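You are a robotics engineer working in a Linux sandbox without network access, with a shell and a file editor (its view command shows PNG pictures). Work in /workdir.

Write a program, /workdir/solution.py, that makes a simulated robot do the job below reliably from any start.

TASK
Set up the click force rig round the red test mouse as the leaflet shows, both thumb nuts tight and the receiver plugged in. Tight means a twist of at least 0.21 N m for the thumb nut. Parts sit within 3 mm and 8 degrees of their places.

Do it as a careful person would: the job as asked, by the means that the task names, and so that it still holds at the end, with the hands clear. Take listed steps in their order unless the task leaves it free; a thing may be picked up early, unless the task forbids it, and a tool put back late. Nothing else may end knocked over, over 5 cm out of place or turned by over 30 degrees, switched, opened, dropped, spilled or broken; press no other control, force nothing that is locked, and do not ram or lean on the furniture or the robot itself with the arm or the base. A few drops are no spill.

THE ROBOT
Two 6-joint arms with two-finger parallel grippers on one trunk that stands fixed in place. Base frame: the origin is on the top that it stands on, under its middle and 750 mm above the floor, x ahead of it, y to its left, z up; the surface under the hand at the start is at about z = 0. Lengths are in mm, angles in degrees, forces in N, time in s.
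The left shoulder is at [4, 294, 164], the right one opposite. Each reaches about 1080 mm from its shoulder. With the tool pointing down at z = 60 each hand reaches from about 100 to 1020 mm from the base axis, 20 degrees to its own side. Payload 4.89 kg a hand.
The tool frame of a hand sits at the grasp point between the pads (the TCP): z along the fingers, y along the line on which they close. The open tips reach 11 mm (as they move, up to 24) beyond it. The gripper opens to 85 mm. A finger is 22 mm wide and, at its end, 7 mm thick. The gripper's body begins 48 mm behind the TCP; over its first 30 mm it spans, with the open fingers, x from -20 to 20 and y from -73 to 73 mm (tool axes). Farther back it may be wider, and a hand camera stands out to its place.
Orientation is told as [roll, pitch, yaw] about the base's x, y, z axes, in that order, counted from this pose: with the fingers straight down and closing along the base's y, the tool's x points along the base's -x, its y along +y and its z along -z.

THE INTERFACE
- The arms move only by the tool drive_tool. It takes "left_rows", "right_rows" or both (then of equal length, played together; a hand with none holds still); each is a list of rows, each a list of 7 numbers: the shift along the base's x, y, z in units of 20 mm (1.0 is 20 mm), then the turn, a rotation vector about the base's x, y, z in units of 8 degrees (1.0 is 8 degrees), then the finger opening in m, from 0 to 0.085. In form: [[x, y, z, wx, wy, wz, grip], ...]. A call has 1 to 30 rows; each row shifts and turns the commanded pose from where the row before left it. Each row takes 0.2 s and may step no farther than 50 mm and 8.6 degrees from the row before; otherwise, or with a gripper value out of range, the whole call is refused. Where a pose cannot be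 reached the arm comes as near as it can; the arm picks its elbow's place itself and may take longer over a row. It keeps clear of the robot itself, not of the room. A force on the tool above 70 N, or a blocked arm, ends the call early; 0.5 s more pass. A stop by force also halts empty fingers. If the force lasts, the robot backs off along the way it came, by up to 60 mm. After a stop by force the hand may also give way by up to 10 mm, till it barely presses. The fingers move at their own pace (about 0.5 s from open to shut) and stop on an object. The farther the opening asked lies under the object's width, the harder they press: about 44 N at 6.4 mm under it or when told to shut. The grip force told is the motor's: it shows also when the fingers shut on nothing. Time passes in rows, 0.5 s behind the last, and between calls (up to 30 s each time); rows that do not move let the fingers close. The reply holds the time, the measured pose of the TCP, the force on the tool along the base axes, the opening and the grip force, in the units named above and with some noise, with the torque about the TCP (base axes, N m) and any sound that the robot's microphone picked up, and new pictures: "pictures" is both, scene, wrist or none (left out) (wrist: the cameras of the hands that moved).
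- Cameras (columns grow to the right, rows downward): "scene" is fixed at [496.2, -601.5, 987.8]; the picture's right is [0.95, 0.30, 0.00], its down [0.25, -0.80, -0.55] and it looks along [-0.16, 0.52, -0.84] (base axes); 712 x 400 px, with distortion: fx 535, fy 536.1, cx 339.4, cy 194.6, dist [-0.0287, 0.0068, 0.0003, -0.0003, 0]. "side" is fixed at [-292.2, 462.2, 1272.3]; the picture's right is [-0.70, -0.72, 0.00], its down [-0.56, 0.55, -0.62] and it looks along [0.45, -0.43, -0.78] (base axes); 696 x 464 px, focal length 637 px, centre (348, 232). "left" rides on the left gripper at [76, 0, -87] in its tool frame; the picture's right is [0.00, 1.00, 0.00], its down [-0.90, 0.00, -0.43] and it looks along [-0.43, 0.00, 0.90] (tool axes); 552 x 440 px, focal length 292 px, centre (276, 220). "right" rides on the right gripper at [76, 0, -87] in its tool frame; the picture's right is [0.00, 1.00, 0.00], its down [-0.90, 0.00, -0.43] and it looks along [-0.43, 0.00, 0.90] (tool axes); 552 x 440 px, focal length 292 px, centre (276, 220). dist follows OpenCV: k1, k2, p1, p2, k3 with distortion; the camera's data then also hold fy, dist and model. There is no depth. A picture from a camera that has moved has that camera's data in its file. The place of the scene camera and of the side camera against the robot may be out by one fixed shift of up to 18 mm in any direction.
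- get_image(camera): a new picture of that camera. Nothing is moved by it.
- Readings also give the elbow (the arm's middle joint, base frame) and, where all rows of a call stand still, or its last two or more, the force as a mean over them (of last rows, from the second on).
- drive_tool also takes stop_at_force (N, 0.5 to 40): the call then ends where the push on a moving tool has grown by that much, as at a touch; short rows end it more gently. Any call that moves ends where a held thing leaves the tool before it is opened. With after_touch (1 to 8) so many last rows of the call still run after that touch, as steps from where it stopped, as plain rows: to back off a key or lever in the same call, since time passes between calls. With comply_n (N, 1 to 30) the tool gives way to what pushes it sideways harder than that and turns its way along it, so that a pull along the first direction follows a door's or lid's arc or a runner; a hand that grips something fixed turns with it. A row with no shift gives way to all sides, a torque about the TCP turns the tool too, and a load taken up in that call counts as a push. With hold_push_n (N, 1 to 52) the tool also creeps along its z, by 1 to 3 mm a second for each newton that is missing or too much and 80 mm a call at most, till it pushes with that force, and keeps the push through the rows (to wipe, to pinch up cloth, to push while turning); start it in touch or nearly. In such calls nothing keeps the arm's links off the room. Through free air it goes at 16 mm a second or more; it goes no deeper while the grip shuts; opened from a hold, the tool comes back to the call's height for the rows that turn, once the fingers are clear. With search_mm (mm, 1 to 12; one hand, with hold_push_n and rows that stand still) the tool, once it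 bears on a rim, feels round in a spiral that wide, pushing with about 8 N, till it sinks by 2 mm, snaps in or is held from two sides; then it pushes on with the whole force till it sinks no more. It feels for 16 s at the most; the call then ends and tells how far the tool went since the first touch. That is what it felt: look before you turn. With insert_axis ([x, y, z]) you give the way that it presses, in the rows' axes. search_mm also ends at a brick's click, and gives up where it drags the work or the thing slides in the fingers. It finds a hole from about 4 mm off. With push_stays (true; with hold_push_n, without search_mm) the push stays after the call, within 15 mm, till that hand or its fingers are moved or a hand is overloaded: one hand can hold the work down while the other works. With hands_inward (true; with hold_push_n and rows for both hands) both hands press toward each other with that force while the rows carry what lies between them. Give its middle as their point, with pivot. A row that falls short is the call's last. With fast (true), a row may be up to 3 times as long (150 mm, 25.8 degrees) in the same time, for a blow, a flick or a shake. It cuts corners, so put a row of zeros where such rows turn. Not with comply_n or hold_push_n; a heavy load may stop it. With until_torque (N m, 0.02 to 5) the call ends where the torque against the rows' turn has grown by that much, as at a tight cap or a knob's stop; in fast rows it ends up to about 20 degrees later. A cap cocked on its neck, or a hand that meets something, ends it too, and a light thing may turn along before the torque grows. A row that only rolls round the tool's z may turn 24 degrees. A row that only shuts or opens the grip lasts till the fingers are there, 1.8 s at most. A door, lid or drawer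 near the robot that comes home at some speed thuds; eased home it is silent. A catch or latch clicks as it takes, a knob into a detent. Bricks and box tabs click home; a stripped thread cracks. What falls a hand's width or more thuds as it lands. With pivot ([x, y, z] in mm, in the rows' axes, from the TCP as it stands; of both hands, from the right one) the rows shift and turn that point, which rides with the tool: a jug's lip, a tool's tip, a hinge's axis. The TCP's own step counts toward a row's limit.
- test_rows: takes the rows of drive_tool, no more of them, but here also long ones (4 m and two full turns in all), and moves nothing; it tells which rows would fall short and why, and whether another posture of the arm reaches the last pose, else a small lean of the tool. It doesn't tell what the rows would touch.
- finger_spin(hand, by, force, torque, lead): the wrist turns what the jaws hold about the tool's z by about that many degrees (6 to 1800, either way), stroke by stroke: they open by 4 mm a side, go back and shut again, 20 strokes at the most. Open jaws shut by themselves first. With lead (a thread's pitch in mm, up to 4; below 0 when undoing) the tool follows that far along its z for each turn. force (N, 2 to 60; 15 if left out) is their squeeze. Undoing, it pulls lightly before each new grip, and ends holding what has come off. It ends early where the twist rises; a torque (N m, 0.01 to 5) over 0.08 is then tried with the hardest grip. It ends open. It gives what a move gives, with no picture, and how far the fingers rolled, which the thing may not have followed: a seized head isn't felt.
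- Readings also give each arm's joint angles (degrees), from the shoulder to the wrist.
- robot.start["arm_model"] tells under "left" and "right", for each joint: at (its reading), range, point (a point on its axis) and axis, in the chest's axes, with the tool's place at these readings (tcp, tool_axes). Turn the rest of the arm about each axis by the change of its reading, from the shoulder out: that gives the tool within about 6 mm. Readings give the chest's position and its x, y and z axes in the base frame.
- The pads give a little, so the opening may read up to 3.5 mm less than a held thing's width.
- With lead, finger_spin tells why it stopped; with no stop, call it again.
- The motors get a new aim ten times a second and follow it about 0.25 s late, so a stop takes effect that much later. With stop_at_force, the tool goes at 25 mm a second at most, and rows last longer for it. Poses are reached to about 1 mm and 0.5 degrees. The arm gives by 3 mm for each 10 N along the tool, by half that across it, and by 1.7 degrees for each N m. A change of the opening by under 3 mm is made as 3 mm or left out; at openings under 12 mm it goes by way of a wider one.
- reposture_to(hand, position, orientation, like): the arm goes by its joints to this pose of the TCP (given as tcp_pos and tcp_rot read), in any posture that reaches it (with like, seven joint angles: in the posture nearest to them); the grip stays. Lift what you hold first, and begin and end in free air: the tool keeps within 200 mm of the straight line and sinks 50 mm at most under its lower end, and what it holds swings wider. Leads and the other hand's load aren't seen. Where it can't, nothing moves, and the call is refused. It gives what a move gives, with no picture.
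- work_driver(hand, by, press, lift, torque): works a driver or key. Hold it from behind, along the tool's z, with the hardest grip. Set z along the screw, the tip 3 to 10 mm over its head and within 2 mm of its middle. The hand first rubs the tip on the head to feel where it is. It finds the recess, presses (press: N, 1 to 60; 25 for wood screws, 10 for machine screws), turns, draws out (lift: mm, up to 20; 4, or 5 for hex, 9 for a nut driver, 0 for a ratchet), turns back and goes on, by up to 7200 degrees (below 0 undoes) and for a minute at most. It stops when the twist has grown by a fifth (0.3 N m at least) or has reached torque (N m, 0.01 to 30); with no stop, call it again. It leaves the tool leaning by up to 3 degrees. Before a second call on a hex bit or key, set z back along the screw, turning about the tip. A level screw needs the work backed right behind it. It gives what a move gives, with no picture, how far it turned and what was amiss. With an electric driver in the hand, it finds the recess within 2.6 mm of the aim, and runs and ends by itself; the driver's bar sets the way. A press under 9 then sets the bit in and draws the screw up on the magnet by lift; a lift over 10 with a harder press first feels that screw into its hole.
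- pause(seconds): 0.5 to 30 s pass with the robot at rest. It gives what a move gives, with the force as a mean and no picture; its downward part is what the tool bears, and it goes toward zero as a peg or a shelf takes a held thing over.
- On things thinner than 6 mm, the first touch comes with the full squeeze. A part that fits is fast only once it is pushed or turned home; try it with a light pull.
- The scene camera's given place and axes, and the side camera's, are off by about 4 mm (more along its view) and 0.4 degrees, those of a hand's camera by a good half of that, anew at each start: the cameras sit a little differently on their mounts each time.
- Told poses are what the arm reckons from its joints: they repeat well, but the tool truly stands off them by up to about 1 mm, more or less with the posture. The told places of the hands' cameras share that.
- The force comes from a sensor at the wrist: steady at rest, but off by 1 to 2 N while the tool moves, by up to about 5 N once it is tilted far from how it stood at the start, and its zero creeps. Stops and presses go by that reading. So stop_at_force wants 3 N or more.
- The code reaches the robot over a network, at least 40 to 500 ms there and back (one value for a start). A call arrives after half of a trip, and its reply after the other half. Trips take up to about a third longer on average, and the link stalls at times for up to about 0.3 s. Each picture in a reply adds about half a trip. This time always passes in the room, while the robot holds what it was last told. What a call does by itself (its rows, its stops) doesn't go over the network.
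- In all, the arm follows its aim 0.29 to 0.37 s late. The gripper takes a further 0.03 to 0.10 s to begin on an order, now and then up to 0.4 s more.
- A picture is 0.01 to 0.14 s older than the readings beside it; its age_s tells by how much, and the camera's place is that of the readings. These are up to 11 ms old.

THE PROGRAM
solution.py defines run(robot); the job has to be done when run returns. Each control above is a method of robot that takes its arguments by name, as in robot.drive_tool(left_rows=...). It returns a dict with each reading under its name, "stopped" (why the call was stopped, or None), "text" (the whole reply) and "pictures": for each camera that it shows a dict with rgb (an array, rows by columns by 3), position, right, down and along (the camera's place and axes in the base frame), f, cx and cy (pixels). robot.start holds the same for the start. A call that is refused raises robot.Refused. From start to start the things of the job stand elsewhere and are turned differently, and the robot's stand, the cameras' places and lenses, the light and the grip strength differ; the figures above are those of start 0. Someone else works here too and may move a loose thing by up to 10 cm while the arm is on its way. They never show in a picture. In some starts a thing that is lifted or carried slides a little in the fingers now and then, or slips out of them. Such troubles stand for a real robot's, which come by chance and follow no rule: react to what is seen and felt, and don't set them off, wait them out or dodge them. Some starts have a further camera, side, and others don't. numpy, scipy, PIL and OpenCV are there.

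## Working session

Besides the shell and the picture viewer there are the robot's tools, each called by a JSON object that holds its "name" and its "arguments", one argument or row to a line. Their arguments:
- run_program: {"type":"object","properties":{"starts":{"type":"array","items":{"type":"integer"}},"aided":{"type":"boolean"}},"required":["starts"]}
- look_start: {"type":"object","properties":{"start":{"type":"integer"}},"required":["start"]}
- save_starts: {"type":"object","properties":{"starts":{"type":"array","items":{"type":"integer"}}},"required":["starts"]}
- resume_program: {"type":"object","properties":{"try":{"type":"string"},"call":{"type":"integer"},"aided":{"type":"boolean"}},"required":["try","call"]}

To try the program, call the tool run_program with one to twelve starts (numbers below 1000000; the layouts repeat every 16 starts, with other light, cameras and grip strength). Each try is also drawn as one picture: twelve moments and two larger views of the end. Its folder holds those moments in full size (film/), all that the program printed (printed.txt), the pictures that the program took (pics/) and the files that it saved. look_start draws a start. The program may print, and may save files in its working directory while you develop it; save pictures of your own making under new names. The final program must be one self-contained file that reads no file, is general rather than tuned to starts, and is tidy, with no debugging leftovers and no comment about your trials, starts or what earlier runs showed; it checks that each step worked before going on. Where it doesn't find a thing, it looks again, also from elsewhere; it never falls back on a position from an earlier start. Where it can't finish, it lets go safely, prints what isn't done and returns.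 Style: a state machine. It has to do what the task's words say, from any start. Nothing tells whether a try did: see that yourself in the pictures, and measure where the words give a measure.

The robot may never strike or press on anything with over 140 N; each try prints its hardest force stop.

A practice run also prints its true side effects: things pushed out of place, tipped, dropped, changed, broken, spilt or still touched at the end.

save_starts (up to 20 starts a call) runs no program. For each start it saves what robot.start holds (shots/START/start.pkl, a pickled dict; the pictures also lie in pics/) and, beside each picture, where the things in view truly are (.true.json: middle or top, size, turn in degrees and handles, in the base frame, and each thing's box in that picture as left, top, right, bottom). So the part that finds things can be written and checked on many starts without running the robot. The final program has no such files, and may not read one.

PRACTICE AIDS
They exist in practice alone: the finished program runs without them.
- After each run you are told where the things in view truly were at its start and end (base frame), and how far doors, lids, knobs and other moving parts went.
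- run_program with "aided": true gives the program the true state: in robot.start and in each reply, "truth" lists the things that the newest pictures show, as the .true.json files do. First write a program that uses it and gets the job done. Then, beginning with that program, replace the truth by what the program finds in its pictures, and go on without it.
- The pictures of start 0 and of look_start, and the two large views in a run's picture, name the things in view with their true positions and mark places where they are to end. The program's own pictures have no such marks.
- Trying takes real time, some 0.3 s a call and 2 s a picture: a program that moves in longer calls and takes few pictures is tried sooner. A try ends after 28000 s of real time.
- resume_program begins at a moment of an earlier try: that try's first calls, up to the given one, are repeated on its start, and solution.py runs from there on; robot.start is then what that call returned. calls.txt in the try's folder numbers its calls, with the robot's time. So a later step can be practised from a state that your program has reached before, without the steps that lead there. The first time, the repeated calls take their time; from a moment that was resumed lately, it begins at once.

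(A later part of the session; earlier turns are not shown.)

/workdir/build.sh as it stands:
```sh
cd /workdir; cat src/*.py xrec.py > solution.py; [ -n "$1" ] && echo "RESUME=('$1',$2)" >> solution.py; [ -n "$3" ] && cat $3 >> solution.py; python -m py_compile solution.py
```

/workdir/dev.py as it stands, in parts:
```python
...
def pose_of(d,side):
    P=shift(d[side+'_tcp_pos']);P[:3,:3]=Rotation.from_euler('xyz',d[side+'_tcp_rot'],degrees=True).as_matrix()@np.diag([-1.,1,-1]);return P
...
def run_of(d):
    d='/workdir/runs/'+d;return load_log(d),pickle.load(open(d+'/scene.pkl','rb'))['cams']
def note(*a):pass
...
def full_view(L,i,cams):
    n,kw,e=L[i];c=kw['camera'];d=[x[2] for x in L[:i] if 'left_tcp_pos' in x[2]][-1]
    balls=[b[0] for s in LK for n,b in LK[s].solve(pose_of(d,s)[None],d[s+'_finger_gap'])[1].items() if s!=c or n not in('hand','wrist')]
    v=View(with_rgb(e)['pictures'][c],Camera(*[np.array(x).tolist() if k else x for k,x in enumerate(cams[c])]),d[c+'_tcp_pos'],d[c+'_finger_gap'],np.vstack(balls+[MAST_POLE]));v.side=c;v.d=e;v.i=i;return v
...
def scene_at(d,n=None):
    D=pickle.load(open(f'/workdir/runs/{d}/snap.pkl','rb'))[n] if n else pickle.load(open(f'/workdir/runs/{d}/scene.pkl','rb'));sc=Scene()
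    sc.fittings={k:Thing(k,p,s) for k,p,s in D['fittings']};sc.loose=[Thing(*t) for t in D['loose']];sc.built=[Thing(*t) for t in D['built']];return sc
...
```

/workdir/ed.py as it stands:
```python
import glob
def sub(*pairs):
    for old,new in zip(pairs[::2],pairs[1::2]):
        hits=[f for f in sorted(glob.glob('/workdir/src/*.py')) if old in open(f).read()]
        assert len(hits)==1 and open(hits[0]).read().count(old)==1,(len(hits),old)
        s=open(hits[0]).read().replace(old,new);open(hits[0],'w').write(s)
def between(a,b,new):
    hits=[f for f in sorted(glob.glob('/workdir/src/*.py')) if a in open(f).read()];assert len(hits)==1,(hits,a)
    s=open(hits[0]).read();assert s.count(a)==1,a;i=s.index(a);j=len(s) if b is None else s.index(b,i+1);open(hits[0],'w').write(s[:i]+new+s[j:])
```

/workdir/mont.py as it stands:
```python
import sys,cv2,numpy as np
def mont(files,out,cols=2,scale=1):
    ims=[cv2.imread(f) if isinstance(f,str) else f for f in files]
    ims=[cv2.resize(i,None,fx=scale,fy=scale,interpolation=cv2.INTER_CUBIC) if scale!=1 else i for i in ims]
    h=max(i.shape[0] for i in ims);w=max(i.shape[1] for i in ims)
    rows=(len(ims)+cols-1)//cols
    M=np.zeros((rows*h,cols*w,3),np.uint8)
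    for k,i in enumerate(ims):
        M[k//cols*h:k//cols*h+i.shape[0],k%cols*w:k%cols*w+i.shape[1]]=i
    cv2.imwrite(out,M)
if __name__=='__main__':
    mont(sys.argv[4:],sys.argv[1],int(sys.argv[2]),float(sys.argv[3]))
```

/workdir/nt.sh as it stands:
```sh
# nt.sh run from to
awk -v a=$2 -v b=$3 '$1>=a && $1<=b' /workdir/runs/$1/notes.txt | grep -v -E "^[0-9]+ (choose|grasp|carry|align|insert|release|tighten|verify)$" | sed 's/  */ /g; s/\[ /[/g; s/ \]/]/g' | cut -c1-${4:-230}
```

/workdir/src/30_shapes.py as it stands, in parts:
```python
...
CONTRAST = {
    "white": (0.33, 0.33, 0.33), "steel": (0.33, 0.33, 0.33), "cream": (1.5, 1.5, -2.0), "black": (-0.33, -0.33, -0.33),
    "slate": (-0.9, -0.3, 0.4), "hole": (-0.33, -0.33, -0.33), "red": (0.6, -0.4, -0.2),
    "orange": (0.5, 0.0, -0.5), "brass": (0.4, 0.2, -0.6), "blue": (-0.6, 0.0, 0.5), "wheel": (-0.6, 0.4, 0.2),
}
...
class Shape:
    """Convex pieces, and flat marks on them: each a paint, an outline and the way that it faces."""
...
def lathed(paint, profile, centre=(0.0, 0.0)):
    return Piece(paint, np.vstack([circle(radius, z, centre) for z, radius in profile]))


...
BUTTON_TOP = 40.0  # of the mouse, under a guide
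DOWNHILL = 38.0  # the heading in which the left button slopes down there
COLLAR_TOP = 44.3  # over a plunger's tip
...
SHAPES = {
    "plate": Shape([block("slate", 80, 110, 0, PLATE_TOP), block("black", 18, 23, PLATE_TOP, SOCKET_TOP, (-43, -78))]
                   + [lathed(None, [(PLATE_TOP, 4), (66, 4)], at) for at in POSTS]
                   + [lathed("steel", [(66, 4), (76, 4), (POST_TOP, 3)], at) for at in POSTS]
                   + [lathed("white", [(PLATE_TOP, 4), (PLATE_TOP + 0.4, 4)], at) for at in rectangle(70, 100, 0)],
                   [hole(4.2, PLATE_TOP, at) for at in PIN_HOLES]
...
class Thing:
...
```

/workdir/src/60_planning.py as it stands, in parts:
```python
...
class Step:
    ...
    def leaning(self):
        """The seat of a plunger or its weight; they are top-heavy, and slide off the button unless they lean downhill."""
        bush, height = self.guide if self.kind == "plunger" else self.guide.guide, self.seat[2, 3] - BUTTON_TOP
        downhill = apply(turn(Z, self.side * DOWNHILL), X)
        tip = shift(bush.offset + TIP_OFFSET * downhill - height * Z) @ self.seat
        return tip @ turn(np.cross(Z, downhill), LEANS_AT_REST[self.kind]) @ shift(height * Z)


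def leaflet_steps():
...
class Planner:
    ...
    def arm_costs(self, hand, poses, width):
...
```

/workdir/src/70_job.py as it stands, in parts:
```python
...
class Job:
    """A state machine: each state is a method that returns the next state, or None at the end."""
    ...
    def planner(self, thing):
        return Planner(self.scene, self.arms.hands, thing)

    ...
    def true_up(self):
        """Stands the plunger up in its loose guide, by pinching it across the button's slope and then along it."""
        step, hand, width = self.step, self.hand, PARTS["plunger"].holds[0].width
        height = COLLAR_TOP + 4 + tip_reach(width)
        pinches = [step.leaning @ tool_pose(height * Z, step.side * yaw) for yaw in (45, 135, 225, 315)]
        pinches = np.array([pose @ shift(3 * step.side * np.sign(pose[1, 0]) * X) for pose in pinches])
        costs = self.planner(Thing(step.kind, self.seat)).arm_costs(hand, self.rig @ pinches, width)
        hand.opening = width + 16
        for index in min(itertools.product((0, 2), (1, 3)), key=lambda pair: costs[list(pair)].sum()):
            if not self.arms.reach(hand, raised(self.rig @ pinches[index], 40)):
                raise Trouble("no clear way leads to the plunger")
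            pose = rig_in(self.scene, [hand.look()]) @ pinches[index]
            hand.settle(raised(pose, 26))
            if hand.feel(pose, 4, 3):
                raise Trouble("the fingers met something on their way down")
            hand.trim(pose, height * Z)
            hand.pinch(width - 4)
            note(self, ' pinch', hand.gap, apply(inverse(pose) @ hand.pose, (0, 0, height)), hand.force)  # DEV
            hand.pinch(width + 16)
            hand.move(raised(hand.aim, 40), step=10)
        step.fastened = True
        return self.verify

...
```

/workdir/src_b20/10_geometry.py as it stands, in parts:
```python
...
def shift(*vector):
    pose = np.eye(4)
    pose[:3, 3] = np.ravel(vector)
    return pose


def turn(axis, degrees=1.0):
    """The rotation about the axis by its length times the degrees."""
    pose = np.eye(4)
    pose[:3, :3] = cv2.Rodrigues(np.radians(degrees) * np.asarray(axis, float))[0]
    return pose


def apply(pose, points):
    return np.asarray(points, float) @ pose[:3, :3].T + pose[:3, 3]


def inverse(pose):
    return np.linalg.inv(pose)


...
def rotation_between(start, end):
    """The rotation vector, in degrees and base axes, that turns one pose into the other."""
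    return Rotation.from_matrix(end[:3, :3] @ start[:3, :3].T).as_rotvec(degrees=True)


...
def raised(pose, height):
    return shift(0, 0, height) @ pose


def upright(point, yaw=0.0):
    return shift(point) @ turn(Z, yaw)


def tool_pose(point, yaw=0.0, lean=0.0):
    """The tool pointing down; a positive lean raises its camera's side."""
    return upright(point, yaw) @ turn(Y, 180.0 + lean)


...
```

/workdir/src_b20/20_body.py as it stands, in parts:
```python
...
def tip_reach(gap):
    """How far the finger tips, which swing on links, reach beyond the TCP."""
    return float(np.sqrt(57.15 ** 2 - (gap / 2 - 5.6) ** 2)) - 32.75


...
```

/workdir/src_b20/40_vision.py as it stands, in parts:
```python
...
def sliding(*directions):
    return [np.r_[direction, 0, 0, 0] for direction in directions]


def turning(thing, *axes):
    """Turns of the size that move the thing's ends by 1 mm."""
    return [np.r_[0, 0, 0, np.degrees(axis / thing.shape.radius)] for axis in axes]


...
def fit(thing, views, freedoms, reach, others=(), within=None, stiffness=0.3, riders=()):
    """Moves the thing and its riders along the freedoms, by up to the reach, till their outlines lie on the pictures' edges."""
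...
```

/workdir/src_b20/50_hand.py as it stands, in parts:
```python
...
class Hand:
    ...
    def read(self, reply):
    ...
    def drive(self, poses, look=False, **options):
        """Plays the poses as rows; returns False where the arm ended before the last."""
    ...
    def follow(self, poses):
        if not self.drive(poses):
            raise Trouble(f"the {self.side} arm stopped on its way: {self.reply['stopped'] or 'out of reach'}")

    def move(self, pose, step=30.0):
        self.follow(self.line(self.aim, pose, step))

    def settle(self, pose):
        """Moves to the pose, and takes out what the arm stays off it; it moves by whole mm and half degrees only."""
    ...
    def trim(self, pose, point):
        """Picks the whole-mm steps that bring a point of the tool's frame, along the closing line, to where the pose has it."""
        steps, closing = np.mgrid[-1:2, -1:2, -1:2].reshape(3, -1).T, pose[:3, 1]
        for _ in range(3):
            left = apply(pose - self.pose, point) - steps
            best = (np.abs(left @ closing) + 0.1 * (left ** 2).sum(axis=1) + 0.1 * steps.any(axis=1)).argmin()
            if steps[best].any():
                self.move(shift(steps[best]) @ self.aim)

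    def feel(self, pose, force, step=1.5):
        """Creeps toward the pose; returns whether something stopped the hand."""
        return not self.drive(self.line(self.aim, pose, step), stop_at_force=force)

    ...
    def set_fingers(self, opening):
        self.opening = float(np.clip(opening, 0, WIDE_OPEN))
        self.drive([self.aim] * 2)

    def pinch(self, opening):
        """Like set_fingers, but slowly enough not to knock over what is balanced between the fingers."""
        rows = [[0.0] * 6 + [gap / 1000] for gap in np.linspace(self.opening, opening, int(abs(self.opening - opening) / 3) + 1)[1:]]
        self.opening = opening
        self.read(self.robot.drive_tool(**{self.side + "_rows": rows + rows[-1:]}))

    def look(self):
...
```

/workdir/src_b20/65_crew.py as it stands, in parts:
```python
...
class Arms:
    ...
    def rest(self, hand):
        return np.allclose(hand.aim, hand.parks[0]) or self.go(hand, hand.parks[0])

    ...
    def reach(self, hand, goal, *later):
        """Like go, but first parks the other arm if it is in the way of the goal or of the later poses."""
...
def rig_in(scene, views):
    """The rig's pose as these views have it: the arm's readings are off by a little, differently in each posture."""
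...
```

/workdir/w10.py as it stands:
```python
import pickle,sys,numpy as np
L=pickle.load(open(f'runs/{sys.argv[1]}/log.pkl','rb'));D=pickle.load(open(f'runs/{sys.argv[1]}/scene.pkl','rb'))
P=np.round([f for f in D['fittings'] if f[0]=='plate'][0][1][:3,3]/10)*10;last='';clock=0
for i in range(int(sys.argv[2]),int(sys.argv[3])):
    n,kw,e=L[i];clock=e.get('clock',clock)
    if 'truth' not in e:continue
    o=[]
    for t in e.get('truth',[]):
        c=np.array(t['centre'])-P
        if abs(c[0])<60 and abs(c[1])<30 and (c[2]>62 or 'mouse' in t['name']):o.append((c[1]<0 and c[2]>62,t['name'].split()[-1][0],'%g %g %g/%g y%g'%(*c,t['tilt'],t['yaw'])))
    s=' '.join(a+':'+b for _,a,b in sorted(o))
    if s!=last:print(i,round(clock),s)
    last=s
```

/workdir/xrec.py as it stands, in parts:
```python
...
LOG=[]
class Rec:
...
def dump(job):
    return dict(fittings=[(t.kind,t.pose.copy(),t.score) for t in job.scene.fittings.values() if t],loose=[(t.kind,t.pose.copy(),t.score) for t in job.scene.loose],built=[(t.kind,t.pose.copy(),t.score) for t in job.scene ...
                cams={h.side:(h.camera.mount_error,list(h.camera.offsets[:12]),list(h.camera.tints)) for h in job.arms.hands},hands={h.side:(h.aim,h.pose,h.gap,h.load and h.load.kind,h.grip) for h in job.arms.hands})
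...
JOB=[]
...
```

```bash
cd /workdir && export OMP_NUM_THREADS=1 && sed -i "s/'%g %g %g\/%g y%g'%(\*c,t\['tilt'\],t\['yaw'\])/'%g %g %g\/%g'%(*c,t['tilt'])/" w10.py && python w10.py 021_start20 129 142; echo; python w10.py 021_start20 723 735; echo; python w10.py 021_start20 13 24; python - <<'EOF'
import pickle
L=pickle.load(open('/workdir/runs/021_start20/log.pkl','rb'))
print([t for t in L[313][2]['truth'] if 'plunger' in t['name'] or 'mouse' in t['name']])
EOF
```

```text
129 1227 b:25 16 65/0 m:-3 0 30/0 p:25 16 74/1 w:25 16 93/1 b:25 -15 65/0 p:24 -15 74/2 w:24 -17 133/0
130 1228 b:25 16 65/0 m:-3 0 30/0 p:25 16 74/1 w:25 16 93/1 b:25 -15 65/0 p:24 -15 74/2 w:24 -17 123/0
131 1229 b:25 16 65/0 m:-3 0 30/0 p:25 16 74/1 w:25 16 93/1 b:25 -15 65/0 p:24 -15 74/2 w:24 -16 123/0
132 1230 b:25 16 65/0 m:-3 0 30/0 p:25 16 74/1 w:25 16 93/1 b:25 -15 65/0 p:24 -15 74/2 w:23 -16 123/0
133 1234 b:25 16 65/0 m:-3 0 30/0 p:25 16 74/1 w:25 16 93/1 b:25 -15 65/0 p:24 -15 74/2 w:23 -16 112/0
134 1236 b:25 16 65/0 m:-3 0 30/0 p:25 16 74/1 w:25 16 93/1 b:25 -15 65/0 p:25 -15 74/0 w:25 -15 97/2
135 1238 b:25 16 65/0 m:-3 0 30/0 p:25 16 74/1 w:25 16 93/1 b:25 -15 65/0 p:25 -15 74/0 w:25 -15 95/2
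137 1240 b:23 15 66/5 m:-3 0 30/0 p:22 15 74/6 w:20 14 92/6 b:25 -15 65/0 p:25 -15 74/0 w:25 -15 94/2
138 1241 b:23 15 66/6 m:-3 0 30/0 p:22 14 74/7 w:20 13 92/7 b:24 -14 66/4 p:23 -14 74/5 w:21 -14 93/5

723 2163 b:25 16 65/0 m:-4 0 30/0 p:26 16 74/1 w:26 15 92/1 b:25 -15 65/0 p:25 -15 74/1 w:27 -15 133/1
724 2164 b:25 16 65/0 m:-4 0 30/0 p:26 16 74/1 w:26 15 92/1 b:25 -15 65/0 p:25 -15 74/1 w:27 -15 123/1
725 2168 b:25 16 65/0 m:-4 0 30/0 p:26 16 74/1 w:26 15 92/1 b:25 -15 65/1 p:26 -15 74/2 w:27 -16 112/1
726 2170 b:25 16 65/0 m:-4 0 30/0 p:26 16 74/1 w:26 15 92/1 b:25 -15 65/2 p:26 -15 74/2 w:27 -16 97/1
727 2172 b:25 15 65/1 m:-4 0 30/0 p:26 14 74/4 w:26 13 92/4 b:25 -15 65/2 p:26 -15 74/2 w:27 -16 94/1
728 2173 b:25 14 66/7 m:-4 0 30/0 p:25 12 73/7 w:25 10 92/7 b:25 -15 65/2 p:26 -15 74/2 w:27 -16 94/1
729 2174 b:25 14 66/7 m:-4 0 30/0 p:25 12 73/7 w:25 10 92/7 b:25 -15 65/0 p:25 -15 74/1 w:26 -16 94/1
730 2175 b:25 14 66/7 m:-4 0 30/0 p:25 12 73/7 w:25 10 92/7 b:25 -15 65/0 p:25 -15 74/1 w:26 -15 94/1
731 2176 b:25 14 66/7 m:-4 0 30/0 p:25 12 73/7 w:25 10 92/7 b:25 -15 65/0 p:25 -15 74/1 w:26 -15 93/1

13 0 b:25 15 65/0 m:-3 1 30/0 p:26 15 74/2 w:50 28 136/0 b:25 -15 65/0 p:25 -15 74/1
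14 1051 b:25 15 65/0 m:-3 1 30/0 p:26 15 74/2 w:28 15 131/0 b:25 -15 65/0 p:25 -15 74/1
15 1052 b:25 15 65/0 m:-3 1 30/0 p:26 15 74/2 w:28 15 121/0 b:25 -15 65/0 p:25 -15 74/1
16 1056 b:25 15 65/1 m:-3 1 30/0 p:26 15 74/2 w:28 15 110/0 b:25 -15 65/0 p:25 -15 74/1
17 1058 b:25 15 65/0 m:-3 1 30/0 p:26 15 74/2 w:26 15 96/1 b:25 -15 65/0 p:25 -15 74/1
18 1060 b:25 15 65/0 m:-3 1 30/0 p:26 15 74/2 w:26 15 93/1 b:25 -15 65/0 p:25 -15 74/1
20 1062 b:25 15 65/0 m:-3 1 30/0 p:26 15 74/2 w:26 15 94/1 b:25 -15 65/0 p:25 -15 74/1
21 1063 b:25 15 65/0 m:-3 1 30/0 p:26 15 74/2 w:26 15 94/2 b:25 -15 65/0 p:25 -15 74/1
22 1064 b:25 14 66/4 m:-3 1 30/0 p:26 13 74/5 w:26 11 93/5 b:25 -15 65/0 p:25 -15 74/1
[{'name': 'red test mouse', 'centre': [356.0, -80.0, 30.0], 'size': [56.0, 100.0, 32.0], 'yaw': -90.0, 'tilt': 0, 'foot_top_z': [14.0, 46.0]}, {'name': 'plunger', 'centre': [385.0, -64.0, 74.0], 'size': [18.0, 18.0, 69.0], 'yaw': 54.0, 'tilt': 1, 'foot_top_z': [39.0, 109.0]}, {'name': 'plunger', 'centre': [386.0, -95.0, 74.0], 'size': [18.0, 18.0, 69.0], 'yaw': 140.0, 'tilt': 3, 'foot_top_z': [39.0, 110.0]}]
```

```bash
cd /workdir && export OMP_NUM_THREADS=1 && python w10.py 021_start20 957 998 | cut -d' ' -f1-14; sh nt.sh 021_start20 957 998 110 | grep -E "pinch|guide| in |down|lean| on "; python w10.py 021_start20 1040 1083 | cut -d' ' -f1-14;  sh nt.sh 021_start20 1040 1083 110 | grep -E "pinch|guide| in |down|lean| on "; sh nt.sh 021_start20 900 916 110 | grep -E "pinch|guide| in |down|lean| on "
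```

```text
957 0 b:25 16 65/2 m:-4 0 30/0 p:25 17 74/2 b:25 -15 65/0
964 2546 b:26 15 65/1 m:-4 0 30/0 p:26 15 74/1 b:25 -15 65/0
965 2548 b:25 15 65/0 m:-4 0 30/0 p:25 16 74/2 b:25 -15 65/0
971 2559 b:25 16 65/0 m:-4 0 30/0 p:25 16 74/2 b:25 -15 65/0
972 2561 b:25 16 65/0 m:-4 0 30/0 p:25 16 74/2 b:25 -15 65/0
979 2568 m:-4 0 30/0 p:25 16 74/2 b:25 -15 65/0 p:25 -15 74/1
986 2580 m:-4 0 30/0 p:25 16 74/2 w:25 15 136/0 b:25 -15 65/0
987 2581 m:-4 0 30/0 p:25 16 74/2 w:0 1 136/0 b:25 -15 65/0
988 2581 b:25 16 65/0 m:-4 0 30/0 p:25 16 74/2 w:0 1 136/0
989 2583 b:25 16 65/0 m:-4 0 30/0 p:25 16 74/2 w:49 29 136/0
991 2584 b:25 16 65/0 m:-4 0 30/0 p:25 16 74/2 w:25 17 132/0
992 2585 b:25 16 65/0 m:-4 0 30/0 p:25 16 74/2 w:25 18 122/0
993 2589 b:25 16 65/0 m:-4 0 30/0 p:25 16 74/2 w:25 17 112/0
994 2591 b:25 16 65/0 m:-4 0 30/0 p:25 16 74/2 w:26 16 97/1
995 2593 b:25 16 65/0 m:-4 0 30/0 p:26 16 74/2 w:26 16 94/1
997 2595 b:25 16 65/3 m:-4 0 30/0 p:25 17 74/3 w:24 17 92/3
957 on plunger [0.06 2.62 -0.35] 2.59 0.83
964 pinch 6.1 [0.34 -0.64 72.77] [-1.35 -2.31 0.06]
971 pinch 6.1 [0.44 0.24 72.54] [-0.81 -2.27 -0.35]
977 on plunger [0.04 1.81 -1.24] 0.8 0.79
990 on plunger [-0.15 1.86 -0.31] 2.11 0.84
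990 guide [0.12 3.01 -0.22] [-0.37 0.52 -0.17] 0.85 104
993 in False [0.45 -0.19 -6.38] [-0.9 -2.8 -0.7]
995 down False [-0.03 -0.18 0.12] [-1.3 -2.2 -0.9]
996 lean [0.06 -0.19 1.01] [-1.29 -2.24 -0.93]
1040 0 b:25 16 65/1 m:-4 0 30/0 p:25 16 74/3 b:25 -15 65/0
1046 2668 b:26 15 65/0 m:-4 0 30/0 p:26 15 74/1 b:25 -15 65/0
1047 2671 b:25 15 65/0 m:-4 0 30/0 p:26 16 74/1 b:25 -15 65/0
1054 2682 b:25 15 65/0 m:-4 0 30/0 p:25 16 74/1 b:25 -14 65/0
1055 2685 b:25 15 65/0 m:-4 0 30/0 p:25 16 74/2 b:25 -14 65/0
1062 2692 m:-4 0 30/0 p:25 16 74/2 b:25 -14 65/0 p:25 -14 74/4
1069 2704 m:-4 0 30/0 p:25 16 74/2 w:25 15 136/0 b:25 -14 65/0
1070 2706 m:-4 0 30/0 p:25 16 74/2 w:0 0 136/0 b:25 -14 65/0
1071 2706 b:25 15 65/0 m:-4 0 30/0 p:25 16 74/2 w:0 1 136/0
1072 2707 b:25 15 65/0 m:-4 0 30/0 p:25 16 74/2 w:49 28 137/0
1074 2708 b:25 15 65/0 m:-4 0 30/0 p:25 16 74/2 w:25 17 132/0
1075 2709 b:25 15 65/0 m:-4 0 30/0 p:25 16 74/2 w:25 18 122/0
1076 2710 b:25 15 65/0 m:-4 0 30/0 p:25 16 74/2 w:26 17 121/0
1077 2715 b:25 15 65/0 m:-4 0 30/0 p:25 16 74/2 w:26 17 111/0
1078 2716 b:25 15 65/0 m:-4 0 30/0 p:26 16 74/2 w:26 16 97/2
1079 2718 b:25 15 65/0 m:-4 0 30/0 p:26 16 74/2 w:26 16 93/2
1081 2720 b:25 15 65/0 m:-4 0 30/0 p:26 16 74/2 w:25 16 95/2
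1082 2722 b:25 16 66/4 m:-4 0 30/0 p:25 17 74/4 w:23 18 92/4
1040 on plunger [-0.17 2.61 -0.45] 4.62 0.82
1046 pinch 6.1 [0.24 -0.77 73.13] [-1.19 -2.28 -0.25]
1054 pinch 6.1 [0.4 0.4 73.25] [-1.32 -1.8 -0.03]
1060 on plunger [-0.04 1.49 -0.69] 2.22 0.82
1073 on plunger [0.18 1.53 -0.9] 2.13 0.83
1073 guide [0.62 2.67 -0.69] [-0.31 0.29 -0.64] 0.82 102
1077 in False [0.33 -0.05 -6.33] [-1.2 -2.4 -0.7]
1079 down False [0.62 -0.29 -0.79] [-1.4 -1.8 -0.4]
1081 lean [-0.59 0.03 1.41] [-1.5 -1.6 -0.4]
907 on plunger [0.07 1.81 -0.75] 1.57 0.83
907 guide [0.94 2.18 -0.67] [-0.72 1.26 -0.65] 0.83 104
910 in False [-0.36 -0.4 -5.79] [-1. -2.6 -0.9]
912 down False [-0.53 -0.62 -0.54] [-0.8 -2.8 -1.2]
915 lean [-0.76 1.56 1.26] [-0.7 -2.4 -1.5]
```

```bash
cd /workdir && export OMP_NUM_THREADS=1 && cat > w11.py <<'EOF'
exec(open('dev.py').read())
def aims(run):
    L=pickle.load(open(f'runs/{run}/log.pkl','rb'));A={s:pose_of(L[0][2],s) for s in('left','right')};out={}
    for i,(n,kw,e) in enumerate(L):
        if n=='finger_spin':A[kw['hand']]=pose_of(e,kw['hand'])
        if n!='drive_tool':continue
        s='left' if 'left_rows' in kw else 'right';P=A[s].copy()
        for r in kw[s+'_rows']:
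            P[:3,3]+=np.array(r[:3])*20;P[:3,:3]=turn(np.array(r[3:6])*8)[:3,:3]@P[:3,:3]
        out[i]=(s,P,pose_of(e,s),kw,e)
        A[s]=pose_of(e,s) if e['stopped'] or 'hold_push_n' in kw else P
    return out
eul=lambda P:Rotation.from_matrix(P[:3,:3]@np.diag([-1.,1,-1])).as_euler('xyz',degrees=True)
if __name__=='__main__':
  O=aims(sys.argv[1]);r=list(map(int,sys.argv[2:]))
  for a,b in zip(r[::2],r[1::2]):
    for i in range(a,b):
        if i in O:s,P,M,kw,e=O[i];print(i,s[0],len(kw[s+'_rows']),'F' if 'stop_at_force' in kw else ' ',P[:3,3].round(1),M[:3,3].round(1),eul(P)[:2].round(1),eul(M)[:2].round(1))
    print()
EOF
python w11.py 021_start20 723 732 908 917 960 973 1042 1056
```

```text
723 l 1   [386.4 -95.8 151.6] [386.8 -96.  151.4] [-0.  0.] [0.2 0. ]
724 l 1   [386.4 -95.8 141.6] [386.8 -96.3 141.1] [-0.  0.] [0.2 0.1]
725 l 17 F [386.4 -95.8 131.6] [387.2 -96.2 130.6] [-0.  0.] [0.2 0.1]
726 l 7 F [386.2 -96.2 116.5] [387.  -97.3 115.5] [-1.1  0.9] [-1.1  1.2]
727 l 5 F [386.2 -96.2 113.5] [386.9 -97.3 112.2] [-1.1  0.9] [-1.1  1.2]
728 l 1   [386.2 -96.2 113.5] [387.  -97.3 112.3] [-1.1  0.9] [-1.1  1.2]
729 l 1   [385.2 -95.2 113.5] [386.  -96.8 112.3] [-1.1  0.9] [-1.1  1.1]
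730 l 1   [385.2 -94.2 113.5] [386.4 -96.  111.8] [-1.1  0.9] [-1.1  1.1]
731 l 2   [385.2 -94.2 113.5] [385.2 -95.6 112. ] [-1.1  0.9] [-1.1  1.1]

908 l 1   [387.2 -66.1 149.4] [385.7 -64.7 149.2] [-0.  0.] [0. 0.]
909 l 1   [387.2 -66.1 139.4] [385.8 -64.6 139.9] [-0.  0.] [0. 0.]
910 l 17 F [387.2 -66.1 129.4] [385.8 -64.5 129.6] [-0.  0.] [0. 0.]
911 l 6 F [387.2 -66.6 114.9] [385.7 -65.2 115. ] [-1.4 -0.2] [-1.1 -0.1]
912 l 5 F [387.2 -66.6 111.9] [385.7 -65.2 111.4] [-1.4 -0.2] [-1.1 -0.1]
913 l 1   [387.2 -66.6 111.9] [385.7 -65.2 111.5] [-1.4 -0.2] [-1.1 -0.1]
914 l 1   [387.2 -65.6 111.9] [385.7 -65.2 111.5] [-1.4 -0.2] [-1.1 -0.1]
915 l 1   [387.2 -64.6 111.9] [385.4 -63.1 112.3] [-1.4 -0.2] [-1.1 -0.1]
916 l 2   [387.2 -64.6 111.9] [385.7 -63.4 112.1] [-1.4 -0.2] [-1.4  0.3]

960 l 1   [387.9 -62.1 138.2] [387.9 -62.7 138.2] [0.1 1. ] [0.3 1. ]
961 l 1   [387.9 -61.1 138.2] [388.3 -61.7 138.4] [0.1 1. ] [0.2 1. ]
962 l 9 F [387.9 -61.1 112.2] [387.5 -61.4 112.1] [0.1 1. ] [0.3 1. ]
963 l 1   [387.9 -62.1 112.2] [387.7 -62.5 112.1] [0.1 1. ] [0.2 0.9]
964 l 7   [387.9 -62.1 112.2] [388.3 -62.9 112.1] [0.1 1. ] [0.3 1. ]
965 l 7   [387.9 -62.1 112.2] [388.2 -62.7 111.9] [0.1 1. ] [-0.1  0.8]
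966 l 4   [387.9 -62.1 152.2] [387.7 -62.3 152.1] [0.1 1. ] [-0.1  0.8]
967 l 11   [383.6 -61.1 152.3] [383.7 -61.2 152. ] [-1.   0.1] [-1.2  0.2]
969 l 1   [383.7 -61.2 138.6] [383.7 -61.6 138.5] [-1.   0.1] [-1.2  0.2]
970 l 9 F [383.7 -61.2 112.6] [383.8 -61.6 112.8] [-1.   0.1] [-1.2  0.2]
971 l 7   [383.7 -61.2 112.6] [383.8 -61.6 112.7] [-1.   0.1] [-1.2  0.2]
972 l 7   [383.7 -61.2 112.6] [383.7 -61.6 112.6] [-1.   0.1] [-1.2  0.2]

1043 l 1   [387.9 -62.4 138.4] [387.9 -61.4 138.1] [0.1 1. ] [0.  1.1]
1044 l 1   [387.9 -63.4 138.4] [388.4 -62.7 138. ] [0.1 1. ] [0.  1.1]
1045 l 9 F [387.9 -63.4 112.4] [387.6 -62.7 111.7] [0.1 1. ] [0.  1.1]
1046 l 7   [387.9 -63.4 112.4] [388.3 -62.9 111.9] [0.1 1. ] [0.  1.1]
1047 l 7   [387.9 -63.4 112.4] [388.3 -62.9 111.8] [0.1 1. ] [0.  1.1]
1048 l 4   [387.9 -63.4 152.4] [388.4 -62.8 152.1] [0.1 1. ] [0.  1.1]
1049 l 11   [383.5 -63.2 152.5] [384.1 -63.1 151.9] [-1.   0.1] [-1.   0.5]
1051 l 1   [383.7 -63.3 138.7] [384.2 -63.3 138.6] [-1.   0.1] [-1.1  0.5]
1052 l 1   [383.7 -62.3 138.7] [383.9 -62.  138.7] [-1.   0.1] [-1.1  0.4]
1053 l 9 F [383.7 -62.3 112.7] [383.9 -62.1 112.2] [-1.   0.1] [-1.1  0.5]
1054 l 7   [383.7 -62.3 112.7] [383.9 -62.  112.1] [-1.   0.1] [-1.   0.4]
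1055 l 7   [383.7 -62.3 112.7] [383.9 -62.  112. ] [-1.   0.1] [-1.   0.4]
```

```bash
cd /workdir && cat > x9.py <<'EOF'
def run(robot):
    R=Rec(robot);job=Job(R);JOB.append(job);h=job.arms.hands[0];job.arms.rest(h.other);rng=np.random.default_rng(1)
    base=tool_pose((385,-62,200),45);h.move(base);out=[]
    def tgt():return shift(rng.uniform(-2,2,3))@base@turn(rng.uniform(-1,1,3))
    for k in range(24):
        t=tgt() if k%2 else shift(rng.uniform(-1,1,3))@h.aim
        if k%6==0:h.move(raised(t,26));h.feel(t,4,3)
        else:h.move(t)
        row=[h.pose]
        for j in range(5):
            if j==3:h.opening=60 if h.opening>70 else 85;h.drive([h.aim]*5)
            elif j==2:h.drive([h.aim]*5)
            else:h.read(R.pause(seconds=1))
            row.append(h.pose)
        out.append(('d',t,row))
    for k in range(12):
        t=tgt()
        try:h.read(R.reposture_to(hand='left',position=t[:3,3].tolist(),orientation=Rotation.from_matrix(t[:3,:3]@np.diag([-1.,1,-1])).as_euler('xyz',degrees=True).tolist()))
        except R.Refused as e:print(e);continue
        row=[h.pose]
        for j in range(2):h.read(R.pause(seconds=1));row.append(h.pose)
        h.opening=60 if h.opening>70 else 85;h.drive([h.aim]*5);row.append(h.pose);out.append(('r',t,row))
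    pickle.dump(out,open('out.pkl','wb'));pickle.dump(LOG,open('log.pkl','wb'))
EOF
sh build.sh "" "" x9.py
```

```text
(no output)
```

{"name": "run_program", "arguments": {
  "starts": [20],
  "aided": true
}}

```text
start 20: the program ran to its end; ended at 321 s after 198 calls; force stops 0; side effects: none; picture: runs/022_start20/film.png
truly, at the start (base frame, mm): locating pin middle [152.0, -21.0, 14.0], turned 67.0 degrees; locating pin middle [480.0, 52.0, 14.0], turned -12.0 degrees; locating pin middle [381.0, 160.0, 14.0], turned 86.0 degrees; locating pin middle [472.0, -115.0, 14.0], turned -132.0 degrees; red test mouse middle [564.0, 242.0, 16.0], turned 88.0 degrees; guide bridge middle [472.0, -268.0, 6.0], turned 91.0 degrees; spacer middle [147.0, 275.0, 20.0], turned 139.0 degrees; guide bush middle [169.0, 66.0, 10.0], turned -162.0 degrees; plunger middle [437.0, 122.0, 8.0], turned -80.0 degrees; ring weight middle [575.0, -382.0, 9.0], turned -80.0 degrees; spacer middle [402.0, 200.0, 20.0], turned 118.0 degrees; guide bush middle [207.0, -85.0, 10.0], turned 180.0 degrees; plunger middle [337.0, 326.0, 8.0], turned 100.0 degrees; ring weight middle [357.0, -402.0, 9.0], turned 141.0 degrees; red receiver middle [340.0, -246.0, 26.0], turned -65.0 degrees; thumb nut middle [202.0, -139.0, 8.0], turned 77.0 degrees
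truly, at the end (base frame, mm): locating pin middle [480.0, 52.0, 14.0], turned -12.0 degrees; locating pin middle [381.0, 160.0, 14.0], turned 86.0 degrees; locating pin middle [472.0, -115.0, 14.0], turned -132.0 degrees; red test mouse middle [564.0, 242.0, 16.0], turned 88.0 degrees; guide bridge middle [472.0, -268.0, 6.0], turned 91.0 degrees; spacer middle [147.0, 275.0, 20.0], turned 139.0 degrees; guide bush middle [169.0, 66.0, 10.0], turned -162.0 degrees; plunger middle [437.0, 122.0, 8.0], turned -80.0 degrees; ring weight middle [575.0, -382.0, 9.0], turned -80.0 degrees; spacer middle [402.0, 200.0, 20.0], turned 118.0 degrees; guide bush middle [207.0, -85.0, 10.0], turned 180.0 degrees; plunger middle [337.0, 326.0, 8.0], turned 100.0 degrees; ring weight middle [357.0, -402.0, 9.0], turned 141.0 degrees; red receiver middle [340.0, -246.0, 26.0], turned -65.0 degrees; thumb nut middle [202.0, -139.0, 8.0], turned 77.0 degrees; thumb nut middle [345.0, -330.0, 8.0], turned -139.0 degrees
```

```bash
cd /workdir && export OMP_NUM_THREADS=1 && python - <<'EOF'
exec(open('dev.py').read())
f=lambda v:''.join('%3d'%round(10*x) for x in v)
for k,t,row in pickle.load(open('runs/022_start20/out.pkl','rb')):
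    print(k,f(t[:3,3]-(385,-62,200)),'|',' |'.join(f((r-t)[:3,3]) for r in row),'|| rot',f(rotation_between(t,row[0])),f(rotation_between(t,row[-1])))
EOF
```

```text
d   0  9 -7 |   4 -2 -5 |  4 -2 -5 |  4 -2 -5 |  4 -2 -5 |  4 -2 -5 |  4 -2 -5 || rot  -1  1 -2  -1  1 -2
d  18 -8 -3 |   0 -4 -8 |  0 -3 -8 |  0 -3 -8 |  0 -3 -8 |  0 -3 -8 |  0 -3 -8 || rot   1  2 -1   1  2 -1
d   8 -2 -2 |   3 -5-11 |  3 -5-11 |  3 -5-11 |  3 -5-11 |  3 -6 -4 |  3 -6 -4 || rot   1  2 -1   1  2 -1
d  -7 12 -8 |   1 -3 -9 |  1 -4 -9 |  1 -4 -9 |  1 -4 -9 |  1 -4 -9 |  1 -4 -9 || rot   1 -3  1   1 -3  1
d -13  7 -3 |   9  2 -4 |  9  1 -4 |  9  1 -4 |  9  1 -4 |  5 -8 -4 |  5 -8 -4 || rot   1 -3  1   1 -3  1
d  -9 -1 19 |   2  2 -7 |  1  3 -7 |  1  3 -7 |  1  3 -7 |  1  3 -8 |  1  3 -8 || rot   2  1 -1   2  1 -1
d -13 -7 29 |   4 -2 -9 |  4 -1 -8 |  4 -1 -8 |  4 -1 -8 |  4 -1 -9 |  4 -1 -9 || rot   1  0 -1   1  0 -1
d   1-15  5 |  -3  3 -4 | -3  3 -4 | -3  3 -4 | -3  3 -4 | -3  3 -4 | -3  3 -4 || rot   1 -3  1   1 -3  1
d  -9-15  4 |   7  3 -3 |  7  3 -3 |  7  3 -3 |  7  3 -3 |  6 -7 -4 |  6 -7 -4 || rot   1 -3  1   1 -3  1
d -18  6 14 |   5  0 -6 |  5 -2 -5 |  5 -2 -5 |  5 -2 -5 |  5 -2 -5 |  5 -2 -5 || rot   0  3  0   0  3  0
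d -17  6 19 |   4 -2-10 |  4 -2-11 |  4 -2-10 |  4 -2-11 |  4 -1-11 |  4 -1-11 || rot   0  3  0   0  3  0
d -14 13  7 |   2  1 -7 |  2  0 -8 |  2  0 -8 |  2  1 -8 |  2  1 -8 |  2  1 -8 || rot   0  1 -1   0  1 -1
d -20  4 14 |   5 -3 -5 |  5 -2 -6 |  5 -2 -6 |  5 -2 -6 |  5 -2 -6 |  5 -2 -6 || rot   0  1 -1   0  1 -1
d  14 15 -1 |   1 -2-10 |  2 -3-11 |  2 -3-11 |  2 -3-11 |  2 -3-12 |  1 -2-12 || rot   0 -1  2   0 -1  2
d  19 22 -5 |   1 -3 -4 |  0 -3 -4 |  0 -3 -4 |  0 -3 -4 |  0 -3 -4 |  0 -3 -4 || rot   0 -1  2   0 -1  2
d -11  6 12 |   3 -5 -7 |  4 -4 -8 |  4 -4 -8 |  4 -4 -8 |  4 -4 -8 |  4 -4 -9 || rot  -1  1 -1  -1  1 -1
d  -3  4 14 |   5 -5-10 |  5 -5-10 |  5 -5-10 |  5 -5-10 |  5 -5-10 |  5 -5-10 || rot  -1  1 -1  -1  1 -1
d -19  7 17 |   3  0 -2 |  3  0 -1 |  3  1 -1 |  3  0 -1 |  3  0 -2 |  3  0 -2 || rot   0 -4  2   1 -3  2
d -24 12 11 |   3 -2 -9 |  3 -3 -7 |  3 -3 -7 |  3 -3 -7 |  4 -3 -7 |  4 -3 -7 || rot   1 -3  2   2  1  2
d  13-17 13 |   9 -4-10 |  8 -4-11 |  8 -4-11 |  8 -4-11 |  8 -4-11 |  8 -4-11 || rot   1  0  1   1 -1  1
d  17-24 11 |   4  3 -9 |  4  3 -9 |  4  3 -9 |  4  3 -9 |  4  3 -9 |  4  3 -9 || rot   1  0  1   1  0  1
d -20-10 -3 |   0  5 -8 |  0  3 -7 |  0  3 -7 |  0  3 -7 |  1  3 -7 |  1  3 -7 || rot   0 -2 -2   1  2 -2
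d -15 -6 -5 |   6 -6 -7 |  6 -6 -8 |  6 -6 -8 |  6 -6 -8 |  6 -6 -8 |  6 -6 -8 || rot   1  2 -2   1  2 -2
d  15  5 12 |   2  3 -6 |  2  1 -7 |  2  1 -7 |  2  1 -7 |  2  1 -7 |  2  1 -7 || rot   1  1 -1   1  1 -1
r  20-10-10 |   1  1  3 |  0  1  3 |  0  1  2 |  0  1  2 || rot  -2 -1  0  -2  0  0
r   8-15 -5 |   0  4 -2 | -3  7 -4 | -3  7 -3 | -3  7 -4 || rot   3  1 -1   0 -1 -1
r   3 14  9 |   0 -4  2 |  0 -4  2 |  0 -4  2 |  0 -4  1 || rot   1  0  2   1  0  2
r -16-12 -9 |  -2 -1  1 | -1  0  2 | -1  0  3 | -1  0  3 || rot  -2  1  2  -2  1  2
r  19 11 12 |   2 -5  0 |  2 -4 -1 |  2 -4 -1 |  1 -4 -1 || rot   1  0  2   1  0  2
r   8  0-17 |   0 -3 -1 |  0 -1 -2 |  0 -1 -2 |  0  0 -3 || rot   1 -2  1   0 -2  2
r   0 11 -8 |   4  2 -2 |  4  4 -1 |  4  4 -1 |  4  4 -1 || rot  -1  2  1  -1  2  1
r  19 -4 -8 |  -3  4 -3 | -4  4 -3 | -3  4 -3 | -4  4 -3 || rot   1  2 -1   1  2 -1
r -12 -4-11 |  -3 -2  0 | -1 -1  0 | -1 -1  0 | -1 -1 -1 || rot   0  0 -2   0  0 -2
r   5  8  1 |   0  1 -4 |  0  1 -4 |  0  1 -4 |  0  1 -4 || rot   0  0  3   1  0  3
r -12 20 10 |  -3 -2 -4 | -3 -2 -3 | -3 -2 -3 | -3 -2 -3 || rot   1  0  2   1  0  2
r  -5  0-19 |   0 -2 -2 | -3  3 -1 | -3  3 -1 | -3  3 -1 || rot  -1 -1  0  -1  0  0
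```

```bash
cd /workdir && export OMP_NUM_THREADS=1 && cat > w10.py <<'EOF'
import pickle,sys,numpy as np
L=pickle.load(open(f'runs/{sys.argv[1]}/log.pkl','rb'));D=pickle.load(open(f'runs/{sys.argv[1]}/scene.pkl','rb'))
P=np.round([f for f in D['fittings'] if f[0]=='plate'][0][1][:3,3]/10)*10;r=list(map(int,sys.argv[2:]))
for a,b in zip(r[::2],r[1::2]):
  S={};gap=0
  for i in range(a,b):
    n,kw,e=L[i];ch=[]
    for t in e.get('truth',[]):
        c=np.array(t['centre'])-P
        if abs(c[0])<40 and abs(c[1])<30 and (62<c[2]<120 or 'mouse' in t['name']):
            k=t['name'].split()[-1][0];k+='' if k=='m' else '12'[int(c[1]<0)];v='%g %g %g/%g'%(*c,t['yaw'] if k=='m' else t['tilt'])
            if S.get(k)!=v:ch.append(k+':'+v)
            S[k]=v
    s='left' if 'left_rows' in kw else 'right';tag=''
    if n=='drive_tool':
        g=round(kw[s+'_rows'][-1][6]*1000)
        if g!=gap and e[s+'_tcp_pos'][2]<130 and np.linalg.norm(np.subtract(e[s+'_tcp_pos'],P)[:2])<60:tag='g%d@%d'%(g,1+(e[s+'_tcp_pos'][1]<P[1]))
        gap=g
    if ch or tag:print(i,tag,*sorted(ch))
  print()
EOF
python w10.py 021_start20 211 260 415 480 623 675 1288 1335
```

```text
211  b1:23 14 66/4 b2:24 -14 65/2 m:-3 0 30/-90 p1:22 14 74/7 p2:23 -14 74/4
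216 g2@1 b1:24 14 65/4 p1:23 13 74/7 p2:23 -14 74/5
217 g22@1 b1:24 14 66/4
225 g2@1 b1:25 16 65/0 p1:25 16 74/1
226 g22@1
247 g2@2 b2:24 -14 65/1
248 g22@2 b2:24 -14 65/2 p2:24 -14 74/5
255 g2@2 b2:25 -15 65/0 m:-4 0 30/-90 p1:25 16 74/0 p2:25 -15 74/1
256 g22@2 p2:25 -15 75/2

415  b1:25 14 66/4 b2:25 -15 65/1 m:-4 0 30/-90 p1:25 13 73/7 p2:25 -15 74/2
420 g0@1 b1:25 14 65/4 b2:25 -15 65/0
422  b1:25 14 66/6 p1:25 12 80/7
423  b1:25 16 65/0 p1:25 16 81/2
424  p1:25 16 78/2
425 g16@1 p1:25 16 74/1
434 g2@1 p1:25 16 74/0
435 g22@1 p1:25 16 74/1
442 g2@1
443 g22@1
464 g2@2 p2:25 -15 74/1
465 g22@2
472 g2@2
473 g22@2

623  b1:25 16 65/0 b2:25 -15 65/0 m:-4 0 30/-90 p1:26 16 74/1 p2:25 -15 74/1
630 g2@1 p1:25 16 74/0
631 g22@1
639 g2@1 p1:26 16 74/1
640 g22@1 p1:25 16 74/1
661 g2@2 p1:25 16 74/0
662 g22@2
669 g2@2
670 g22@2

1288  b1:25 16 65/0 b2:25 -15 65/0 m:-4 0 30/-90 p1:25 16 74/1 p2:25 -15 74/1
1293 g2@1 p1:26 16 74/0
1294 g22@1 p1:26 16 74/1
1300 g2@1 m:-5 -1 30/-90 p1:25 15 74/1 p2:25 -15 74/2
1301 g22@1 p1:26 16 74/2
1321 g2@2 b2:24 -15 65/0 p2:24 -15 74/1
1322 g22@2 p2:24 -14 74/2
1330 g2@2 b2:25 -15 65/0 m:-5 0 30/-90 p2:25 -15 74/1
1331 g22@2 p2:25 -15 74/2
```

```bash
cd /workdir && cat > e1.py <<'EOF'
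from ed import *
sub("DOWNHILL = 38.0","DOWNHILL = 34.0",
"np.mgrid[-1:2, -1:2, -1:2].reshape(3, -1).T, pose[:3, 1]","np.mgrid[-1:2, -1:2, 0:1].reshape(3, -1).T, pose[:3, 1]",
"step.side * yaw) for yaw in (45, 135, 225, 315)]","step.side * (DOWNHILL + yaw)) for yaw in (0, 90, 180, 270)]")
EOF
python e1.py; cat > x10.py <<'EOF'
def peek(job,tag):
    h=job.hand;P=job.scene.fittings['plate'].pose;h.set_fingers(85);idx=[]
    for az in (-28,28):
        if job.arms.reach(h,P@upright((25,0,0),az)@tool_pose((-75,0,90),0,-20)):h.look();idx.append(job.robot.n)
    note(0,' PEEK',tag,*idx)
def truing(self,V,tiperr):
    step,hand,width=self.step,self.hand,6
    height=COLLAR_TOP+{0:4,1:2,2:12,3:4,4:2}[V]+tip_reach(width)
    target=step.leaning@shift(26*Z)@turn(np.cross(tiperr,Z),57.3/26)@shift(-26*Z)
    pinches=[target@tool_pose(height*Z,step.side*(DOWNHILL+yaw)) for yaw in (0,90,180,270)]
    pinches=np.array([pose@shift(3*step.side*np.sign(pose[1,0])*X) for pose in pinches])
    costs=self.planner(Thing(step.kind,self.seat)).arm_costs(hand,self.rig@pinches,width);hand.opening=width+16
    for index in min(itertools.product((0,2),(1,3)),key=lambda pair:costs[list(pair)].sum()):
        assert self.arms.reach(hand,raised(self.rig@pinches[index],40))
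        top=hand.aim;pose=rig_in(self.scene,[hand.look()])@pinches[index];i0=self.robot.n
        hand.settle(raised(pose,26))
        assert not hand.feel(pose,4,3)
        hand.trim(pose,height*Z)
        if V==0:hand.pinch(width-4)
        elif V in(1,4):
            hand.pinch(10);hand.opening=2 if V==1 else 5.3;hand.follow([raised(hand.aim,3),raised(hand.aim,6),raised(hand.aim,6)])
        else:
            hand.pinch(5.5);g=hand.gap,hand.reply[hand.side+'_finger_force'];hand.follow([raised(hand.aim,2)]*3+[raised(hand.aim,1)])
        out=[hand.gap,hand.reply[hand.side+'_finger_force'],apply(inverse(pose)@hand.pose,(0,0,height))[1],[t['centre'][2] for t in hand.reply['truth'] if 'plunger' in t['name'] and (t['centre'][1]+80)*step.side>0]]
        hand.pinch(width+16);hand.move(raised(hand.aim,30),step=10);hand.move(top);hand.look()
        note(0,' PINCH',V,step.name[-1],i0,self.robot.n,*out)
    return (target-step.seat)[:2,3]
def choose(self):
    rng=np.random.default_rng(0);self.rig=self.scene.fittings['plate'].pose
    for rnd in range(3):
        for V in (0,1,2,3,4):
            T=[]
            for self.step in self.steps[-4:-2]:T+=list(truing(self,V,np.r_[rng.uniform(-.9,.9,2),0]))
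            peek(self,'V%d:'%V+','.join('%.2f'%x for x in T))
    return self.finish
Job.choose=choose
EOF
sh build.sh 019_start20 453 x10.py
cat > w12.py <<'EOF'
exec(open('dev.py').read())
CONTRAST['tip']=(-.8,0,0)
SHAPES['tip']=Shape([lathed('tip',[(0,1),(1.5,2.3),(3,3),(6,3)])])
d=sys.argv[1];L,C=run_of(d);sc=scene_at(d);P=sc.fittings['plate'].pose;ims=[];st=leaflet_steps();sc.loose=[]
f=lambda v:''.join('%4d'%round(10*x) for x in v);line=''
def mouse(vs):
    rig=rig_in(sc,vs);oth=[Thing(t.kind,rig@inverse(P)@t.pose) for t in sc.built];M=[t for t in oth if t.kind=='mouse'][0];oth.remove(M)
    m=fit(M,vs,sliding(X,Y)+turning(M,Z),2.5,oth);return rig,oth,apply(m.pose-M.pose,(28,0,26))[:2]
for l in open(f'runs/{d}/notes.txt'):
    w=l.split()
    if w[1]=='PINCH':
        a,b=[mouse([full_view(L,int(i),C)])[2] for i in w[4:6]];line+=' |'+f(b-a)+' %s %2d %s'%(w[6],float(w[7]),w[9][1:3])
    if w[1]=='PEEK' and len(w)>4:
        vs=[full_view(L,int(i),C) for i in w[3:]];rig,oth,m=mouse(vs);T=np.array(w[2][3:].split(','),float).reshape(2,2);out=w[2][:2]+line+' || m'+f(m);line=''
        oth=[t for t in oth if t.kind not in('plunger','bush')]
        for k in (0,1):
            seat=rig@st[13+k].seat;t=Thing('tip',seat);t.pose=fit(t,vs,sliding(X-.3*Z,Y-.3*Z*(1-2*k)),3,oth).pose
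            b=Thing('bush',rig@st[11+k].seat);b.pose=fit(b,vs,sliding(X,Y,Z/3),2,oth,within=(apply(b.pose,(0,0,11)),12)).pose
            out+=' e'+f((t.pose-seat)[:2,3]-T[k])+' b'+f((b.pose-seat)[:2,3])
        print(out)
EOF
```

```text
(no output)
```

{"name": "resume_program", "arguments": {
  "try": "019_start20",
  "call": 453,
  "aided": true
}}

```text
start 20: the program ran to its end; ended at 2123 s after 792 calls; force stops 0; side effects: none; picture: runs/023_start20/film.png
truly, at the start (base frame, mm): locating pin middle [152.0, -21.0, 14.0], turned 67.0 degrees; locating pin middle [480.0, 52.0, 14.0], turned -12.0 degrees; locating pin middle [381.0, 160.0, 14.0], turned 86.0 degrees; locating pin middle [472.0, -115.0, 14.0], turned -132.0 degrees; red test mouse middle [564.0, 242.0, 16.0], turned 88.0 degrees; guide bridge middle [472.0, -268.0, 6.0], turned 91.0 degrees; spacer middle [147.0, 275.0, 20.0], turned 139.0 degrees; guide bush middle [169.0, 66.0, 10.0], turned -162.0 degrees; plunger middle [437.0, 122.0, 8.0], turned -80.0 degrees; ring weight middle [575.0, -382.0, 9.0], turned -80.0 degrees; spacer middle [402.0, 200.0, 20.0], turned 118.0 degrees; guide bush middle [207.0, -85.0, 10.0], turned 180.0 degrees; plunger middle [337.0, 326.0, 8.0], turned 100.0 degrees; ring weight middle [357.0, -402.0, 9.0], turned 141.0 degrees; red receiver middle [340.0, -246.0, 26.0], turned -65.0 degrees; thumb nut middle [202.0, -139.0, 8.0], turned 77.0 degrees
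truly, at the end (base frame, mm): locating pin middle [312.0, -52.0, 19.0], turned 67.0 degrees; locating pin middle [401.0, -106.0, 19.0], turned 86.0 degrees; locating pin middle [312.0, -108.0, 19.0], turned -132.0 degrees; red test mouse middle [355.0, -80.0, 30.0], turned -89.0 degrees; guide bridge middle [384.0, -80.0, 60.0], turned 90.0 degrees; spacer middle [385.0, -158.0, 34.0], turned 139.0 degrees; guide bush middle [385.0, -65.0, 65.0], turned -157.0 degrees; plunger middle [386.0, -65.0, 74.0], turned 60.0 degrees; ring weight middle [575.0, -382.0, 9.0], turned -80.0 degrees; spacer middle [385.0, -2.0, 34.0], turned 114.0 degrees; guide bush middle [385.0, -95.0, 65.0], turned 128.0 degrees; plunger middle [386.0, -95.0, 74.0], turned 137.0 degrees; ring weight middle [357.0, -402.0, 9.0], turned 141.0 degrees; red receiver middle [322.0, -158.0, 38.0], turned -90.0 degrees; thumb nut middle [385.0, -2.0, 73.0], turned 53.0 degrees; thumb nut middle [385.0, -158.0, 73.0], turned -159.0 degrees
Not done: weight 1, weight 2
792 calls real 890 cpu 12
```

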